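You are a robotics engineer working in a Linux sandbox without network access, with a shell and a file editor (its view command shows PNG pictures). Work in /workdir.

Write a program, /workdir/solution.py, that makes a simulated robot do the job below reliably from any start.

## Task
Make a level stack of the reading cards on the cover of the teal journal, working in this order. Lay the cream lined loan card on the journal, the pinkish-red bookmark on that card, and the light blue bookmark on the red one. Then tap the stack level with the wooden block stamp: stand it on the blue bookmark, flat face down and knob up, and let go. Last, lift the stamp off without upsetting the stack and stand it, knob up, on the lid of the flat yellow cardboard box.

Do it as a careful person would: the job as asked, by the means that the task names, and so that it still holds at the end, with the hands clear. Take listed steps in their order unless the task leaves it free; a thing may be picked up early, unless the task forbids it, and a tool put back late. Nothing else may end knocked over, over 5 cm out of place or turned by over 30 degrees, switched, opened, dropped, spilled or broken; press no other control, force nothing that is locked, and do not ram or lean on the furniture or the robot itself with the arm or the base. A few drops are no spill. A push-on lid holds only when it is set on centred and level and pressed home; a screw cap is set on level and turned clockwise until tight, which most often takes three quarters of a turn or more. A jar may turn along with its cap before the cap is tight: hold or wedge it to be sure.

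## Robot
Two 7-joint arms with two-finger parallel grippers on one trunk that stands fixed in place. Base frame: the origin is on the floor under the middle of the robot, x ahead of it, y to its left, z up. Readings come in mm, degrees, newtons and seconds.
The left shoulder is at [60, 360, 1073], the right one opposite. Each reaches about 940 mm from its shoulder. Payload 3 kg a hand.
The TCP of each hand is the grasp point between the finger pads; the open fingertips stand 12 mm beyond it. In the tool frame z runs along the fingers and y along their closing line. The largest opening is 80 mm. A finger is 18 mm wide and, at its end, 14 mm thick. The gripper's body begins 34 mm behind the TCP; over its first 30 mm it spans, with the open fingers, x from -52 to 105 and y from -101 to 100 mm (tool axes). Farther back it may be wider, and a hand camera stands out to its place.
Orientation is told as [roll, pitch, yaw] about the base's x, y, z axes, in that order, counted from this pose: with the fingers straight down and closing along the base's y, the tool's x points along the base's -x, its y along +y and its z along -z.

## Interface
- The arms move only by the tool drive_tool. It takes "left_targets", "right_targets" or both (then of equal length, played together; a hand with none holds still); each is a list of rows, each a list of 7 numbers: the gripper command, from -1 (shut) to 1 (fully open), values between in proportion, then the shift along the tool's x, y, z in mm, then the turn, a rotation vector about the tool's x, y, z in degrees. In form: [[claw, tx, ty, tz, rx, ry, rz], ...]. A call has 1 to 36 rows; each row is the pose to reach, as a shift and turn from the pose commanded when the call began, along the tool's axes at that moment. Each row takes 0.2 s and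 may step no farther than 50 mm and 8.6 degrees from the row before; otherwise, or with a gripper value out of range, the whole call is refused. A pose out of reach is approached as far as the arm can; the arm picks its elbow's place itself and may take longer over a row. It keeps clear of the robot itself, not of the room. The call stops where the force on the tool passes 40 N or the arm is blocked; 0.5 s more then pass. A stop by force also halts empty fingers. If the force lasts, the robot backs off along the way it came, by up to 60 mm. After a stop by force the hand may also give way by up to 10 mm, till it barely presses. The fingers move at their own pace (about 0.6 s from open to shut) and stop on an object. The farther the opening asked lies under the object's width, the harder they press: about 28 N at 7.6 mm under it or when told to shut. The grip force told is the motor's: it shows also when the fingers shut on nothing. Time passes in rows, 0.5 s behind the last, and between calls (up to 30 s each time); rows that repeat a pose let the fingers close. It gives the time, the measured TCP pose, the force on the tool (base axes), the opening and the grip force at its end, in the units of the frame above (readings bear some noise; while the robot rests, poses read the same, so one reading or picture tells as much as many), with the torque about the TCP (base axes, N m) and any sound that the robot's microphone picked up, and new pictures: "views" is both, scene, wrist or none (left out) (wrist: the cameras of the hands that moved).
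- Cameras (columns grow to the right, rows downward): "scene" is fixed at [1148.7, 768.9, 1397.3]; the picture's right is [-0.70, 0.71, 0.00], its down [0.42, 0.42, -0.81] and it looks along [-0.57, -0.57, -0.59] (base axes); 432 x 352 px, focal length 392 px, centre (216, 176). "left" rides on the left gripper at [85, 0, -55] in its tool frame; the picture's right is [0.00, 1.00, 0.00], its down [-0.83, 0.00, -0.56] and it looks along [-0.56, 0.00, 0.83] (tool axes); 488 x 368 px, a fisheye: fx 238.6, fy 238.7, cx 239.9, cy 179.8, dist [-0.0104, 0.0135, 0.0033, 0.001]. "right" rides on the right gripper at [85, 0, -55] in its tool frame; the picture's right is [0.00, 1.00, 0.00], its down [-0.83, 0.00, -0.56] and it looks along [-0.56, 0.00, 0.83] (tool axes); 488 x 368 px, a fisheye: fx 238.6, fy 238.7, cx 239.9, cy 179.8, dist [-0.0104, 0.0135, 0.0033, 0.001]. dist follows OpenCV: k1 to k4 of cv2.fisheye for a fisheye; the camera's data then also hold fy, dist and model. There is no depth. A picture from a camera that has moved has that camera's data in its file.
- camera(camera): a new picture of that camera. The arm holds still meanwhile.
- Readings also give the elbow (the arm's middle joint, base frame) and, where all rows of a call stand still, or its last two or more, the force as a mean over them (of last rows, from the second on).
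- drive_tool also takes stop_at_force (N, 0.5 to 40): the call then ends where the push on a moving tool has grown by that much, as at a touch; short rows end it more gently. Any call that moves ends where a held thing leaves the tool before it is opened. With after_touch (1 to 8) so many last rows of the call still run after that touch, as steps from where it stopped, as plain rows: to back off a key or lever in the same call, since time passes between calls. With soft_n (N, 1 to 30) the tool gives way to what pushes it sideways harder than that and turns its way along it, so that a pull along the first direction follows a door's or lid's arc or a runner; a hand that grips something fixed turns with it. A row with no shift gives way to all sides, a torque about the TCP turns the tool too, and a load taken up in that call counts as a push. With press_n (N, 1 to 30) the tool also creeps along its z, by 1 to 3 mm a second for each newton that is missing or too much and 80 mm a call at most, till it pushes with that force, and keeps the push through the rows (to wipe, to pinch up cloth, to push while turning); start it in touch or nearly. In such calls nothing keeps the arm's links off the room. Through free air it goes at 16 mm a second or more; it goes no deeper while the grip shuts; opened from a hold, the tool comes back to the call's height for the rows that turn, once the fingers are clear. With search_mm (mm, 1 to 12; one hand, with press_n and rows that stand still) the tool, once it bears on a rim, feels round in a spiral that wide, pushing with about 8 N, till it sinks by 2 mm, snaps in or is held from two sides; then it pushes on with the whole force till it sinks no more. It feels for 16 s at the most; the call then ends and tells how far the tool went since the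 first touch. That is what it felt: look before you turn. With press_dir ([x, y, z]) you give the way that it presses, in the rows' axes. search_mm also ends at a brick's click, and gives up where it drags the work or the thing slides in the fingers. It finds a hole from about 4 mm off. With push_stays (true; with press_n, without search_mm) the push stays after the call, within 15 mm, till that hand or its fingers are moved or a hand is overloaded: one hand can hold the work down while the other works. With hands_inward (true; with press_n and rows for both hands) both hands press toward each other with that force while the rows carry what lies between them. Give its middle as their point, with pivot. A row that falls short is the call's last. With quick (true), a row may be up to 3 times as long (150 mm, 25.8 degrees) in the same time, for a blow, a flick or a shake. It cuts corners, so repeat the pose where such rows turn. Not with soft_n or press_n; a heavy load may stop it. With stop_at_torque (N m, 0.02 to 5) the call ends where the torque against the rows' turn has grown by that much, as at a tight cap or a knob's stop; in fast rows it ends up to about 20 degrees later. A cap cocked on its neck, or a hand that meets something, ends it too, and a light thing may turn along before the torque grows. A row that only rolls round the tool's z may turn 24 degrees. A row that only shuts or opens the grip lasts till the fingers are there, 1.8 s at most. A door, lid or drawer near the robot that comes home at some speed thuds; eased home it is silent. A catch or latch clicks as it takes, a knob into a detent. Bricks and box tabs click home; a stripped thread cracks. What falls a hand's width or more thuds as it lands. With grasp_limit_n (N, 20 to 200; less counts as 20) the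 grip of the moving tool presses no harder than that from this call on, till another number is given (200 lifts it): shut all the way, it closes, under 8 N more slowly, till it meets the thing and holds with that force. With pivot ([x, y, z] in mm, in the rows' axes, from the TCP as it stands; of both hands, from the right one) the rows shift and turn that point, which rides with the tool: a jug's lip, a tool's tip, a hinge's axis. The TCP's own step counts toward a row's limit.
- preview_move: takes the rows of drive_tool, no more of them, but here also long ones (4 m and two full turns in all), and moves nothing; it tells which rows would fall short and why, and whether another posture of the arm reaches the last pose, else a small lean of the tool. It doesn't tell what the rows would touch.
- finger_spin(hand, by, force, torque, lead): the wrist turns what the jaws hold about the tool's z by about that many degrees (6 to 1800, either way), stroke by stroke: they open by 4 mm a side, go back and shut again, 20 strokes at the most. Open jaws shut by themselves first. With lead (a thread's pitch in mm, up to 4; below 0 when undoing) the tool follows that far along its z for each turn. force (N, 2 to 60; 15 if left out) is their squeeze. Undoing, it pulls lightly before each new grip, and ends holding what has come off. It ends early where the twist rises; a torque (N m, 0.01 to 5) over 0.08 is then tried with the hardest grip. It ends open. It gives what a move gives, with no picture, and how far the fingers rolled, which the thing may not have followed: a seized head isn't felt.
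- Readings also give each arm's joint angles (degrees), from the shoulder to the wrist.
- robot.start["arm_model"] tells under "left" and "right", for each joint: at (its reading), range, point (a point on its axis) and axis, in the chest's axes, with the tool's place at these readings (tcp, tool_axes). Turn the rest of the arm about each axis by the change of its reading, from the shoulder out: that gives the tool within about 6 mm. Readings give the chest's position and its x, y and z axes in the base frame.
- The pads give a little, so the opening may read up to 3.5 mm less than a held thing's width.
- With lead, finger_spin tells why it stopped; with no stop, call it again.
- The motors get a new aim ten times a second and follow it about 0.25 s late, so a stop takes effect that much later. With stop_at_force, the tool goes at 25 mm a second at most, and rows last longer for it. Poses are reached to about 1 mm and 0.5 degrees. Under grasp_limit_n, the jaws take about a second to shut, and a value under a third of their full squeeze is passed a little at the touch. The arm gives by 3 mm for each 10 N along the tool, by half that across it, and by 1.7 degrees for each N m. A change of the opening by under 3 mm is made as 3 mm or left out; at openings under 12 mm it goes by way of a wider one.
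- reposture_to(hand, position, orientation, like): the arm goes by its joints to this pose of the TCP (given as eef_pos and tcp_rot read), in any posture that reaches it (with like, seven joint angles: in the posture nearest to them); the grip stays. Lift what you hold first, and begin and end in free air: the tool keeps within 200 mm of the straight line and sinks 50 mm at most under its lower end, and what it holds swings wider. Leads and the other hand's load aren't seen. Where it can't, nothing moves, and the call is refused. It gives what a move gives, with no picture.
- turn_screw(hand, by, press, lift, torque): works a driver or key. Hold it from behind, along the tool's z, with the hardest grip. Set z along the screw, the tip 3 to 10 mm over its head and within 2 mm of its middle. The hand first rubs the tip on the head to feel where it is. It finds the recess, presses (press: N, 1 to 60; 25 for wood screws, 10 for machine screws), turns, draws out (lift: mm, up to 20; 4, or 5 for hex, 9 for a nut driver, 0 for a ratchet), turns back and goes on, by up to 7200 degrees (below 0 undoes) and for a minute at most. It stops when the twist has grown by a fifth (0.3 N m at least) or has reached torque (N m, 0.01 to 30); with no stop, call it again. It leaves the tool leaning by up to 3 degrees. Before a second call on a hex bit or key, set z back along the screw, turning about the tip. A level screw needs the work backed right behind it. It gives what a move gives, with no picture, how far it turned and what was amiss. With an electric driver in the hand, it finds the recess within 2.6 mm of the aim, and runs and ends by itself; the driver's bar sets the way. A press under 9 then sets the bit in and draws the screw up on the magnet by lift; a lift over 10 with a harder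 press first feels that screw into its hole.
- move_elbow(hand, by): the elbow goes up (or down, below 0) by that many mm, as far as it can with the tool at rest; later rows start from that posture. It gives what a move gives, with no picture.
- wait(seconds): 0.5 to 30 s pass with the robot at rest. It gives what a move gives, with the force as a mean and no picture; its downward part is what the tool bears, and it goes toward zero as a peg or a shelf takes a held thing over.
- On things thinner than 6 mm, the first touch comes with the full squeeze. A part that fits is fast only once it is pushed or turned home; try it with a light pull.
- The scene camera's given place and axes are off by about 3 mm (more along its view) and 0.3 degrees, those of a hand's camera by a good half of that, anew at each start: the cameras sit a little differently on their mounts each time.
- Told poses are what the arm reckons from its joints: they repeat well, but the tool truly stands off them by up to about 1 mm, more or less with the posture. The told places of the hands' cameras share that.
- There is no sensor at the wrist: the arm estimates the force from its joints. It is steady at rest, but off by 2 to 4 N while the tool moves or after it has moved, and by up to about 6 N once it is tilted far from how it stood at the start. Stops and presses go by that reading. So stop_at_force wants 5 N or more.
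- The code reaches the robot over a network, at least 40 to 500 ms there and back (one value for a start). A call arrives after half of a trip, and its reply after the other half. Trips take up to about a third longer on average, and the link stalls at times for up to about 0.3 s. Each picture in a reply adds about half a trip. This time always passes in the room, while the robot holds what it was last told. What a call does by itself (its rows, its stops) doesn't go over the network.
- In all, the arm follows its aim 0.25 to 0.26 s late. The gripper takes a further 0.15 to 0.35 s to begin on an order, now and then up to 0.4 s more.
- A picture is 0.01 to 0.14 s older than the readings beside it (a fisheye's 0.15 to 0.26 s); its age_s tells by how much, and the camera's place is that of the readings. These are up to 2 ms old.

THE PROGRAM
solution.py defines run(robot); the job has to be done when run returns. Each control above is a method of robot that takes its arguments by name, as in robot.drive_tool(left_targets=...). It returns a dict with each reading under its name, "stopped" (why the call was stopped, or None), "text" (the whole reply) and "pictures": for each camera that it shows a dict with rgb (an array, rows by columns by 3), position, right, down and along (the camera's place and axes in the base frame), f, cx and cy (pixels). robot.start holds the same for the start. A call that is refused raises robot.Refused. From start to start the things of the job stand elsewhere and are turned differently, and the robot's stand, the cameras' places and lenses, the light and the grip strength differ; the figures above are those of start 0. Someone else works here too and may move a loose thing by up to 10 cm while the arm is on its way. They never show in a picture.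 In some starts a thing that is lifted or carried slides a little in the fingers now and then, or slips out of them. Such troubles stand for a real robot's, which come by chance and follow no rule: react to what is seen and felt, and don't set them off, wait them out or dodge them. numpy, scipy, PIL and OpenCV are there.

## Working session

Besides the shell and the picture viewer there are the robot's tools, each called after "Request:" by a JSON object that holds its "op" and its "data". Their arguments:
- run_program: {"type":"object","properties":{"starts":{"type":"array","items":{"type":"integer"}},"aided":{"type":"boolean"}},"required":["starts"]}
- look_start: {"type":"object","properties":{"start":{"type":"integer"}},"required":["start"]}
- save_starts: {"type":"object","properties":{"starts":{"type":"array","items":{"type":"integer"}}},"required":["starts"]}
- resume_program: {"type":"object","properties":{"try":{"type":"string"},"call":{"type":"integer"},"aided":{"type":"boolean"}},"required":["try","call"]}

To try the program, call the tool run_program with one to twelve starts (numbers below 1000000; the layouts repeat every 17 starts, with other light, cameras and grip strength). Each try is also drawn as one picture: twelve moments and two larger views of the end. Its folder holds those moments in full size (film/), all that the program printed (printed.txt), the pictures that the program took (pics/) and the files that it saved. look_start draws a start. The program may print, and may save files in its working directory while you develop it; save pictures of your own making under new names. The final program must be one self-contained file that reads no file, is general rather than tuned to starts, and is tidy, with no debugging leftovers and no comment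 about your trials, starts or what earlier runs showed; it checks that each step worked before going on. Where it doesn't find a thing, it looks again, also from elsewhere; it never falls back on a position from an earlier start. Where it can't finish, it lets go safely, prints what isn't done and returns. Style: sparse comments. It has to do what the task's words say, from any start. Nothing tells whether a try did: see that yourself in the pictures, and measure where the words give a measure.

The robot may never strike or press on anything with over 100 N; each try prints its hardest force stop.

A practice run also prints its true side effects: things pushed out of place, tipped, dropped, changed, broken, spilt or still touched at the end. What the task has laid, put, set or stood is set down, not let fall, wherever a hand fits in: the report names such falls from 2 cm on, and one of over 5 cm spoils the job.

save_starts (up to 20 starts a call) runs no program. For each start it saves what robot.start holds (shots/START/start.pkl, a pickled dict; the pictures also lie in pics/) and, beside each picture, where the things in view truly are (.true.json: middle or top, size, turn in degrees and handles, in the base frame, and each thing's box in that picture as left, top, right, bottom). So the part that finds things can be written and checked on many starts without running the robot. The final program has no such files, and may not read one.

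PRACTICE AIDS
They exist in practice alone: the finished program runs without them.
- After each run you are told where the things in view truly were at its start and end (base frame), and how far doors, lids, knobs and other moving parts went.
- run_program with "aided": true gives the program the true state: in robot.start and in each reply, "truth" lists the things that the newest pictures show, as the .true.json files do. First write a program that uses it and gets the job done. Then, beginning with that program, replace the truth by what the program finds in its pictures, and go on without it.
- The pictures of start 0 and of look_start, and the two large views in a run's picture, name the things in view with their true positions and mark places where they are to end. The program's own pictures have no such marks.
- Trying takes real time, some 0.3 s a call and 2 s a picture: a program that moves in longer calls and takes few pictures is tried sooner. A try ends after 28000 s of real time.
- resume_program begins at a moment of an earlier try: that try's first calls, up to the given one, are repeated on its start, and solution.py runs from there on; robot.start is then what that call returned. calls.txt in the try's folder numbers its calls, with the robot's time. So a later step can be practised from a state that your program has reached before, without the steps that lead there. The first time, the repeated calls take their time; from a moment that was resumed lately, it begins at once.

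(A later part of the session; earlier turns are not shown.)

```bash
cd /workdir && ls && wc -l src/*.py && cat dev/build.sh && cat dev/all.sh
```

```text
__pycache__
dev
log.txt
pics
runs
shots
solution.py
src
start0
  129 src/a_base.py
  387 src/b_vision.py
  217 src/c_arm.py
  344 src/d_plan.py
  443 src/e_job.py
 1520 total
#!/bin/bash
cd /workdir
if [ "$1" = final ]; then cat src/*.py | grep -v '#DBG$' > solution.py; else cat src/*.py dev/debug.py > solution.py; fi
python3 -m py_compile solution.py && wc -l solution.py; rm -rf __pycache__
#!/bin/bash
cd /workdir; export OMP_NUM_THREADS=1 OPENBLAS_NUM_THREADS=1
python3 dev/mock.py 0 1 2 3 4 5 6 7 8 "$@" > /tmp/a.txt 2>&1 &
python3 dev/mock.py 9 10 11 12 13 14 15 16 "$@" > /tmp/b.txt 2>&1; wait
cat /tmp/a.txt /tmp/b.txt | grep -v '\] edge' | cut -c1-260
```

```bash
cd /workdir && cat src/a_base.py src/b_vision.py
```

```text
"""Stack the loan card and two bookmarks on the journal, tap them with the stamp, stand the stamp on the box."""
from contextlib import suppress
from copy import deepcopy
from dataclasses import dataclass
from functools import cached_property
from itertools import combinations, product

import cv2
import numpy as np
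from scipy import ndimage
from scipy.spatial.transform import Rotation

# Lengths are in mm and angles in degrees. Sizes: length, width, height.
FALLEN = 'fallen stamp'
SIZE = {'journal': (150, 112, 17.5), 'card': (127, 76, 0.8), 'red': (140, 36, 3), 'blue': (140, 36, 3),
        'box': (100, 75, 22), 'stamp': (56, 28, 73), FALLEN: (73, 56, 28)}
BLOCK_HEIGHT, KNOB_HEIGHT, KNOB_RADIUS, NECK_RADIUS = 21, 60, 13, 7
FALLEN_KNOB, FALLEN_BLOCK = 23.5, -26  # their places along a fallen stamp
HELD_GAP = {'card': (.3, 3), 'red': (31, 39), 'blue': (31, 39), 'stamp': (17, 29), FALLEN: (17, 29)}
TIP, FINGER, WIDE = 12, 14, 80
BAD = 10  # the cost at which a move counts as impossible
UP = np.array([0., 0., 1.])
TOOL_DOWN = np.diag([-1., 1., -1.])


class Setback(Exception):
    """A step did not work out; it may be tried again after a fresh look."""


def unit(angle):
    a = np.radians(angle)
    return np.stack([np.cos(a), np.sin(a), np.zeros_like(a)], -1)


def bearing(v):
    return np.degrees(np.arctan2(v[..., 1], v[..., 0]))


def wrap(angle, period=180):
    return (angle + period / 2) % period - period / 2


def norm(v):
    return np.linalg.norm(v, axis=-1)


def ramp(x, zero, one):
    return np.clip((x - zero) / (one - zero), 0, 1)


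def corners(*spans):
    return np.array(list(product(*spans)), float)


def beyond(points, half):
    """The distance from a box round the origin, below zero inside it."""
    out = abs(points) - half
    return norm(np.maximum(out, 0)) + np.minimum(out.max(-1), 0)


def rim(size, step):
    """Points round a rectangle of this size, and their outward normals."""
    points, normals = [], []
    for axis, sign in product((0, 1), (-1, 1)):
        count = max(3, int(size[1 - axis] / step))
        side = np.zeros((count, 3))
        side[:, axis] = sign * size[axis] / 2
        side[:, 1 - axis] = np.linspace(-1, 1, count) * (size[1 - axis] / 2 - 3)
        points.append(side)
        normals.append(np.tile(sign * np.eye(3)[axis], (count, 1)))
    return np.vstack(points), np.vstack(normals)


@dataclass
class Thing:
    """A thing lying level: `at` is the middle of its underside, `yaw` the way of its long side."""
    name: str
    at: np.ndarray
    yaw: float

    @property
    def size(self):
        return np.array(SIZE[self.name], float)

    @property
    def axes(self):
        return np.array([unit(self.yaw), unit(self.yaw + 90), UP])

    @property
    def top(self):
        return self.at + self.size[2] * UP

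    def world(self, local):
        return self.at + np.asarray(local) @ self.axes

    def local(self, points):
        return (points - self.at) @ self.axes.T

    def place(self, poses):
        """Tool poses given in the thing's own axes, in the base frame."""
        poses = np.asarray(poses, float)
        return np.concatenate([self.world(poses[..., :3]), poses[..., 3:] + (self.yaw, 0, 0)], -1)

    def outline(self, step):
        return self.world(rim(self.size, step)[0])

    def distance(self, points):
        local = self.local(points)
        half = self.size / 2
        if self.name == 'stamp':
            half[2] = BLOCK_HEIGHT / 2
        gap = beyond(local - half[2] * UP, half)
        if self.name == 'stamp':
            gap = np.minimum(gap, norm(local - np.clip(local[..., 2:], 0, KNOB_HEIGHT) * UP) - KNOB_RADIUS)
        return gap

    def margin(self, points):
        """How far outside its outline the points are, seen from above."""
        return beyond(self.local(points)[..., :2], self.size[:2] / 2)

    def bears(self, other):
        return self.margin(other.at) < -self.size[2] / 3

    def agrees(self, other, tolerance):
        return max(norm(self.at - other.at), abs(wrap(self.yaw - other.yaw))) < tolerance

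    def toward(self, goal, share):
        return Thing(self.name, self.at + share * (goal.at - self.at), self.yaw + share * wrap(goal.yaw - self.yaw))


# ---------------------------------------------------------------- seeing

def likeness(name, tint):
    """How much a colour is that of the named thing. Colours are log ratios against the desk's wood."""
    light, rg, gb = np.moveaxis(tint, -1, 0)
    if name == 'desk':
        return ramp(abs(rg), .09, .05) * ramp(gb, -.15, -.10) * ramp(gb, .19, .13) * ramp(light, -.9, -.7)
    if name == 'bare':
        return likeness('desk', tint) * ramp(light, -.42, -.28)
    if name == 'stamp':
        return ramp(rg, -.08, -.04) * ramp(rg, .24, .17) * ramp(gb, -.16, -.09) * ramp(gb, .8, .62)
    if name == 'card':
        return (ramp(rg + gb, -.14, -.23) * ramp(rg + gb, -.58, -.46) * ramp(rg, -.04, -.08)
                * ramp(gb, -.04, -.10) * ramp(light, -.25, -.05))
    if name == 'red':
        return ramp(rg - gb, .15, .35) * ramp(rg, 0, .08) * ramp(gb, -.05, -.15)
    if name == 'blue':
        return ramp(rg + gb, -.42, -.56) * ramp(rg - gb, -.2, -.08) * ramp(rg, -.1, -.18) * ramp(light, -.75, -.5)
    if name == 'box':
        return likeness('yellow', tint) * ramp(light, -.75, -.55) * ramp(gb, .95, .7)
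    if name == 'glare':
        return ramp(rg, -.04, -.08) * ramp(rg, -.3, -.2) * ramp(light, -.25, -.05)
    if name == 'yellow':
        return ramp(gb - rg, .05, .15) * ramp(gb - 4.5 * rg, .2, .33) * ramp(rg, -.3, -.2) * ramp(light, -1.6, -1.3)
    return ramp(rg, -.22, -.36) * ramp(gb - rg, .03, .15) * ramp(light, .1, -.1)


def read_pixels(image, pixels):
    flat = pixels.reshape(-1, 2).clip(-9, 9999).astype(np.float32)
    padded = np.pad(flat, ((0, -len(flat) % 1024), (0, 0))).reshape(-1, 1024, 2)
    values = cv2.remap(image, padded, None, cv2.INTER_LINEAR).reshape(-1, image.shape[2])
    return values[:len(flat)].reshape(*pixels.shape[:-1], -1)


class View:
    """One picture, with the hand that carries the camera and its load masked out."""

    def __init__(self, picture, tool=None, load=None):
        self.picture = picture
        self.eye = np.asarray(picture['position'], float)
        self.axes = np.array([picture['right'], picture['down'], picture['along']], float)
        log = np.log(cv2.GaussianBlur(np.asarray(picture['rgb'], np.float32), (0, 0), 0.6) + 8)
        self.tint = np.dstack([log.mean(2), log[..., 0] - log[..., 1], log[..., 1] - log[..., 2],
                               self.free_pixels(log.shape[:2], tool, load)]).astype(np.float32)
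        tint, seen = self.sample(ground(540, 860, -700, 700, 760, 6))
        wood = seen & (abs(tint[..., 1] - .15) < .11) & (abs(tint[..., 2] - .25) < .19)
        self.tint[..., :3] -= np.median(tint[wood], 0) if wood.sum() > 40 else (5.1, .15, .25)

    def free_pixels(self, shape, tool, load):
        free = np.ones(shape, np.uint8)
        if tool is None:
            return free
        rows, cols = np.indices(shape)
        free[np.hypot(cols - self.picture['cx'], rows - self.picture['cy']) > 1.05 * self.picture['f']] = 0
        free[rows > self.picture['cy'] + 0.5 * self.picture['f']] = 0
        at, frame, gap = tool
        parts = [at + corners((-12, 12), side * (gap / 2 + np.array(y)), z) @ frame.T
                 for side in (-1, 1) for y, z in (((-1, 16), (-16, 14)), ((0, 30), (-40, -6)))]
        for part in parts + ([] if load is None else [load]):
            free *= self.outside(part)
        return cv2.erode(free, np.ones((3, 3), np.uint8))

    def outside(self, points):
        hull = cv2.convexHull(self.pixels(points).clip(-2000, 2000).astype(np.int32))
        return cv2.fillConvexPoly(np.ones(np.shape(self.picture['rgb'])[:2], np.uint8), hull, 0)

    def without(self, points):
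        view = deepcopy(self)
        view.tint[..., 3] *= self.outside(points)
        return view

    def pixels(self, points):
        camera = self.picture
        local = (points - self.eye) @ self.axes.T
        if camera.get('model') == 'fisheye':
            radius = np.maximum(norm(local[..., :2]), 1e-6)
            angle = np.arctan2(radius, local[..., 2])
            scale = angle * np.polyval([*camera['dist'][::-1], 1], angle ** 2) / radius
        else:
            scale = 1 / np.maximum(local[..., 2], 1e-3)
        focal = camera['f'], camera.get('fy', camera['f'])
        return local[..., :2] * scale[..., None] * focal + (camera['cx'] - .5, camera['cy'] - .5)

    def sample(self, points):
        """The colours seen at these points, and whether they are in view at all."""
        values = read_pixels(self.tint, self.pixels(points))
        return values[..., :3], values[..., 3] > .99

    @cached_property
    def edges(self):
        """Each pixel's edge direction as a doubled angle; its length nears one where it stands out locally."""
        across, down = (cv2.Sobel(self.tint[..., :3], -1, *order) * (1, 1.5, 1.5) for order in ((1, 0), (0, 1)))
        squared = ((down - 1j * across) ** 2).sum(2)
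        field = cv2.GaussianBlur(np.dstack([squared.real, squared.imag]), (0, 0), .8)
        usual = .15 * cv2.GaussianBlur(abs(squared), (0, 0), 3) + np.median(abs(squared))
        return (field / (norm(field) + usual + 1e-9)[..., None]).astype(np.float32)

    def along_edges(self, points, directions):
        """How well edges in the picture run along these directions at these points, from -1 to 1."""
        pixels = self.pixels(points)
        way = ((self.pixels(points + directions) - pixels) @ (1, 1j)) ** 2
        return (read_pixels(self.edges, pixels) @ (1, -1j) * way).real / (abs(way) + 1e-9)

    def passes(self, points, centres):
        """How far the lines of sight to the points (centre, point, 3) pass from the centres."""
        return norm(np.cross((centres - self.eye)[:, None], points - self.eye)) / norm(points - self.eye)

    def weight(self, points):
        return (300 / np.maximum(norm(points - self.eye), 150)) ** 2


def ground(x0, x1, y0, y1, z, step):
    x, y = np.meshgrid(np.arange(x0, x1, step), np.arange(y0, y1, step), indexing='ij')
    return np.dstack([x, y, np.full(x.shape, z)]).astype(float)


def square(middle, reach):
    return np.repeat(middle[:2], 2) + (-reach, reach, -reach, reach)


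def blend(views, points, measure):
    """A measure of colour averaged over the views, nearer ones counting more, and where any view sees."""
    total = weights = 0
    for view in views:
        tint, seen = view.sample(points)
        weight = seen * view.weight(points)
        total, weights = total + weight * measure(tint), weights + weight
    return total / np.maximum(weights, 1e-6), weights > 0


def desk_level(views):
    """The height at which the views agree best on the pattern of the desk's top."""
    def agreement(z):
        points = ground(560, 820, -600, 600, z, 4)
        total = squares = 0
        for view in views:
            tint, seen = view.sample(points)
            fine = (cv2.GaussianBlur(tint, (0, 0), .7) - cv2.GaussianBlur(tint, (0, 0), 2)) * (1, 3, 3)
            fine = np.tanh(fine / .05) * ndimage.binary_erosion(seen, iterations=4)[..., None]
            total, squares = total + fine, squares + fine ** 2
        return (total ** 2).sum() / squares.sum()
    rough = max(np.arange(680., 841, 8), key=agreement)
    return max(rough + np.arange(-6, 7), key=agreement)


def find_edge(views, level):
    """The desk's front edge as a point on it and the heading that leads in from it, or None."""
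    origin, step, width, front_face = np.array([560., 0, level]), 3, 5, 4
    inward, along = np.arange(-200, 201, step), np.arange(-600, 601, 15)
    best, edge = .25, None
    for angle in np.arange(-16, 16.1, .5):
        points = origin + inward[:, None, None] * unit(angle) + along[None, :, None] * unit(angle + 90)
        wood, seen = blend(views, points, lambda tint: likeness('desk', tint))
        mean = ndimage.uniform_filter1d(wood, width, 0)
        seen = ndimage.minimum_filter1d(seen, width, 0)
        both = seen[width:] & seen[:-width]
        rise = ((mean[width:] - mean[:-width]) * both).sum(1) / np.maximum(both.sum(1), len(along) / 4)
        if rise.max() > best:
            depth = inward[rise.argmax()] + step * width / 2 + front_face
            best, edge = rise.max(), (origin + depth * unit(angle), angle)
    dbg('edge', best, edge)  #DBG
    return edge


def face_likeness(name, tint):
    """The thing's own colour, or less surely one that may lie over it."""
    covers = {'journal': ('card', 'red', 'blue'), 'box': ('glare',)}.get(name, ())
    return np.max([likeness(name, tint)] + [.6 * likeness(cover, tint) for cover in covers], 0)


def outline_likeness(name, tint):
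    if name == 'journal':
        return np.maximum(likeness(name, tint), .6 * (1 - likeness('stamp', tint)))
    return np.maximum(face_likeness(name, tint), likeness('yellow' if name == 'box' else name, tint))


def fit_outline(views, thing, reaches=(10, 7, 6)):
    """Move the thing onto its outline in the views. Also gives the share of the outline that agrees."""
    border, outward = rim(thing.size, 6)
    share, step, width = 0, .5, 5
    for reach in reaches:
        offsets = np.arange(-reach - step * width, reach + step * width + .1, step)
        rows, shifts, weights, visible, slack = [], [], [], [], []
        points, normals = thing.world(border), outward @ thing.axes
        for view in views:
            far_side = ((view.eye - points) * normals).sum(1) < 0
            edge = points + np.where(far_side | (thing.size[2] < 5), thing.size[2], 0)[:, None] * UP
            tint, seen = view.sample(edge[:, None] + normals[:, None] * offsets[:, None])
            mean = ndimage.uniform_filter1d(outline_likeness(thing.name, tint), width, 1)
            drop = (mean[:, :-width] - mean[:, width:])[:, width // 2:-(width // 2)]
            peak = drop.max(1)
            crest = np.maximum(drop - .8 * peak[:, None], 0) + 1e-9
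            places = (offsets[:-width] + step * width / 2)[width // 2:-(width // 2)]
            shifts.append((crest * places).sum(1) / crest.sum(1))
            slack.append(1 + norm(edge - view.eye) / 100 + thing.size[2] / 15)
            visible.append(seen.all(1) * view.weight(edge))
            weights.append(visible[-1] * (peak > .25))
            rows.append(np.column_stack([normals[:, :2], np.cross(points - thing.at, normals)[:, 2] / 50]))
        rows, shifts, weights = np.vstack(rows), np.concatenate(shifts), np.concatenate(weights)
        change = np.zeros(3)
        for scale in (reach, reach / 2, 1.5, 1.5):
            robust = rows.T * weights / (1 + ((shifts - rows @ change) / scale) ** 2) ** 2
            change = np.linalg.solve(robust @ rows + .02 * np.eye(3), robust @ shifts)
        thing = Thing(thing.name, thing.at + (*change[:2], 0), thing.yaw + np.degrees(change[2] / 50))
        agreeing = weights * (abs(shifts - rows @ change) < np.concatenate(slack))
        covered = (np.sum(visible, 0) > 0).mean()
        share = agreeing.sum() / max(np.sum(visible), 1e-6) * ramp(covered, .15, .4)
    return thing, share


def guess_flat(views, name, window, level, expected):
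    """The likeliest places by colour alone, and the expected one, each with a score."""
    length, width, height = SIZE[name]
    step, ring = 3, 9
    half = int(np.hypot(length, width) / 2 / step) + 5
    points = ground(*(window + half * step * np.array([-1, 1, -1, 1])), level + height, step)
    like, seen = blend(views, points, lambda tint: face_likeness(name, tint))
    cells = np.mgrid[-half:half + 1, -half:half + 1].transpose(1, 2, 0) * step

    def mean_under(mask):
        kernel = (mask / mask.sum()).astype(np.float32)
        total, part = (cv2.matchTemplate(a.astype(np.float32), kernel, cv2.TM_CCORR) for a in (like, seen))
        return total / (.75 * part + .25)

    def around(thing, mm, degrees):
        return (abs(wrap(yaws - thing.yaw)) < degrees)[:, None, None] & (norm(places - thing.at) < mm)
    places, yaws, scores = points[half:-half, half:-half] - height * UP, np.arange(0, 180, 6), []
    for yaw in yaws:
        out = np.maximum(abs(cells @ unit(yaw)[:2]) - length / 2, abs(cells @ unit(yaw + 90)[:2]) - width / 2)
        scores.append(mean_under(out < -1) - mean_under((out > 2) & (out < 2 + ring)))
    scores = np.array(scores)
    if expected:
        yield scores[around(expected, 6, 6)].max(initial=0) + .12, expected
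    for _ in range(3):
        turn, row, column = np.unravel_index(scores.argmax(), scores.shape)
        guess = Thing(name, places[row, column], yaws[turn])
        yield scores.max(), guess
        scores[around(guess, length / 2, 45)] = 0


def match_flat(views, name, window, level, expected):
    best, match = .53, None
    for score, guess in guess_flat(views, name, window, level, expected):
        if score > .42:
            thing, share = fit_outline(views, guess)
            dbg('flat', name, round(float(score), 2), round(float(share), 2), thing.at.round(1), round(thing.yaw, 1))  #DBG
            if np.sqrt(score) * share > best:
                best, match = np.sqrt(score) * share, thing
    return match


def find_flat(views, name, window, level, expected=None):
    """The flat thing that lies at this level somewhere in the window (x0, x1, y0, y1), or None.
    Glare may spoil some of the views, so two single ones that agree will also do."""
    thing = match_flat(views, name, window, level, expected)
    if thing or len(views) == 1:
        return thing
    singles = [(view, match_flat([view], name, window, level, expected)) for view in views]
    for (view, one), (other_view, other) in combinations(singles, 2):
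        if one and other and one.agrees(other, 8):
            return fit_outline([view, other_view], one)[0]
    return None


def spine_side(views, journal):
    """The views without the open side of the journal, where the rise of the cover hides a card."""
    halves = [journal.world(corners(np.linspace(-75, 75, 16), side * np.linspace(5, 85, 17), journal.size[2:]))
              for side in (-1, 1)]
    hidden = min(halves, key=lambda half: blend(views, half, lambda tint: likeness('card', tint))[0].mean())
    return [view.without(hidden) for view in views]


def knob_line(name, places, yaws):
    """The middle of the stamp's ball over each place, and the way that the knob points."""
    if name == FALLEN:
        return places + KNOB_RADIUS * UP, unit(yaws)
    return places + KNOB_HEIGHT * UP, np.tile(UP, (len(yaws), 1))


def knob_fit(view, name, places, yaws):
    """Evidence in one view for the stamp's ball and neck at each place, and its weight."""
    ball, axis = knob_line(name, places, yaws)
    ray = (ball - view.eye) / norm(ball - view.eye)[:, None]
    across = np.cross(axis, ray)[:, None]
    across /= norm(across)[..., None] + 1e-9
    angles = np.radians(np.linspace(-140, 140, 17))[:, None]
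    outward = np.sin(angles) * across + np.cos(angles) * np.cross(ray[:, None], across)
    sides, depths = corners((-NECK_RADIUS, NECK_RADIUS), (33, 27, 21, 15)).T[..., None]
    stem = ball[:, None] - depths * axis[:, None]
    neck = stem + sides * across
    agreement = np.hstack([view.along_edges(ball[:, None] + KNOB_RADIUS * outward, np.cross(ray[:, None], outward)),
                           view.along_edges(neck, axis[:, None])])
    used = np.hstack([np.ones(outward.shape[:2]), view.passes(neck, ball) > KNOB_RADIUS])
    tint, seen = view.sample(np.concatenate([ball[:, None] + .7 * KNOB_RADIUS * outward[:, ::2], stem[:, :3]], 1))
    fit = np.average(agreement, 1, used) - .5 * (1 - likeness('stamp', tint).mean(1))
    return fit, seen.all(1) * view.weight(ball)


def block_fit(view, name, places, yaws):
    """The same for the edges of the stamp's block."""
    ball, axis = knob_line(name, places, yaws)
    size = np.array(SIZE[name], float)
    size[0 if name == FALLEN else 2] = BLOCK_HEIGHT
    edge, outward = rim(size, 6)
    axes = np.stack([unit(yaws), unit(yaws + 90), np.tile(UP, (len(yaws), 1))], 1)
    middle = (places + (FALLEN_BLOCK - FALLEN_KNOB) * axis * (1, 1, 0))[:, None]
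    feet, normals = middle + edge @ axes, outward @ axes
    facing = ((view.eye - feet) * normals).sum(2) > .25 * norm(view.eye - feet)
    points = np.concatenate([feet + size[2] * UP, feet + UP], 1)
    agreement = view.along_edges(points, np.tile(np.cross(UP, normals), (1, 2, 1)))
    used = np.hstack([np.ones_like(facing), facing])
    for depth, radius in ((0, KNOB_RADIUS), (18, NECK_RADIUS), (29, NECK_RADIUS)):
        used &= view.passes(points, ball - depth * axis) > radius + 1
    tint, seen = view.sample(middle + (.7 * edge[::2]) @ axes + size[2] * UP)
    fit = (agreement * used).sum(1) / (used.sum(1) + 1) - .5 * (1 - likeness('stamp', tint).mean(1))
    return fit, (seen.mean(1) > .6) * view.weight(places)


def find_stamp(views, name, places):
    """The stamp, standing or fallen as the name says, with its ball over one of these places, or None."""
    def over_views(fit, tries):
        total, weights = np.zeros((2, len(tries)))
        for view in views:
            near = view.sample(tries[:, :3])[1] & (view.weight(tries[:, :3]) > .3)
            if near.any():
                value, weight = fit(view, name, tries[near, :3], tries[near, 3])
                total[near] += value * weight
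                weights[near] += weight
        return total / (weights + .15)

    def best_of(tries, count, fits=(knob_fit, block_fit)):
        scores = np.mean([over_views(fit, tries) for fit in fits], 0)
        return tries[np.argsort(-scores)[:count]], scores.max()
    for height in (KNOB_RADIUS,) if name == FALLEN else (KNOB_HEIGHT, BLOCK_HEIGHT):
        places = places[blend(views, places + height * UP, lambda tint: likeness('stamp', tint))[0] > .5]
        if not len(places):
            return None
    ways, spread = (range(0, 360, 60), 30) if name == FALLEN else ([90], 90)
    tries = np.array([(*at[:3], way + turn) for way in ways
                      for at in best_of(np.insert(places, 3, way, 1), 200, [knob_fit])[0]
                      for turn in range(-spread, spread, 10)])
    for step, count in ((2, 12), (1, 6), (1, 3), (.5, 1)):
        nudges = corners(*[(-step, 0, step)] * 2, (0,), (-2 * step, 0, 2 * step))
        tries = np.unique((best_of(tries, count)[0][:, None] + nudges).reshape(-1, 4), axis=0)
    (best,), score = best_of(tries, 1)
    dbg(name, round(score, 2), best.round(1))  #DBG
    return Thing(name, best[:3] - (name == FALLEN) * FALLEN_KNOB * unit(best[3]), best[3]) if score > .36 else None


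class Clutter:
    """How high the other things on the desk may be: space through which bare desk is seen is empty."""
    WINDOW, STEP, KNOWN, TALL = (420, 1140, -900, 900), 6, 150, 360

    def __init__(self, views, level, edge, things):
        self.level = level
        base = ground(*self.WINDOW, level, self.STEP)
        inside = (base - edge[0]) @ unit(edge[1])
        rises = np.arange(0, self.KNOWN, self.STEP)
        height = np.full(inside.shape, self.TALL)
        height[inside < 10] = 0
        for rise in rises:
            open_cells = height == self.TALL
            points = base[open_cells] + rise * UP
            votes = np.zeros(len(points))
            for view in views:
                tint, seen = view.sample(points)
                hits = view.eye + (points - view.eye) * (view.eye[2] - level) / (view.eye[2] - level - rise)
                bare = likeness('bare', tint)
                for thing in things:
                    if thing.size[2] < 5:
                        bare[thing.distance(hits) < 8] = 1
                votes += seen * bare * ((hits - edge[0]) @ unit(edge[1]) > 0)
            height[open_cells] = np.where(votes > 1.3, rise, self.TALL)
        for thing in things:
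            height[thing.distance(base + UP) < 13] = 0
        self.height = ndimage.grey_opening(height, size=(2, 2))
        rises = np.arange(0, self.TALL + 60, self.STEP)
        from_tall = self.STEP * ndimage.distance_transform_edt(self.height < self.TALL)
        overhang = 40 * ramp(rises, self.KNOWN, self.KNOWN + 100) * (rises < self.TALL)
        solid = (self.height[..., None] > rises) | (from_tall[..., None] < overhang)
        self.field = ((ndimage.distance_transform_edt(~solid) - ndimage.distance_transform_edt(solid) - .5)
                      * self.STEP).astype(np.float32)

    def distance(self, points):
        cells = (points - (self.WINDOW[0], self.WINDOW[2], self.level)) / self.STEP
        return ndimage.map_coordinates(self.field, np.moveaxis(cells, -1, 0), order=1, mode='nearest')
```

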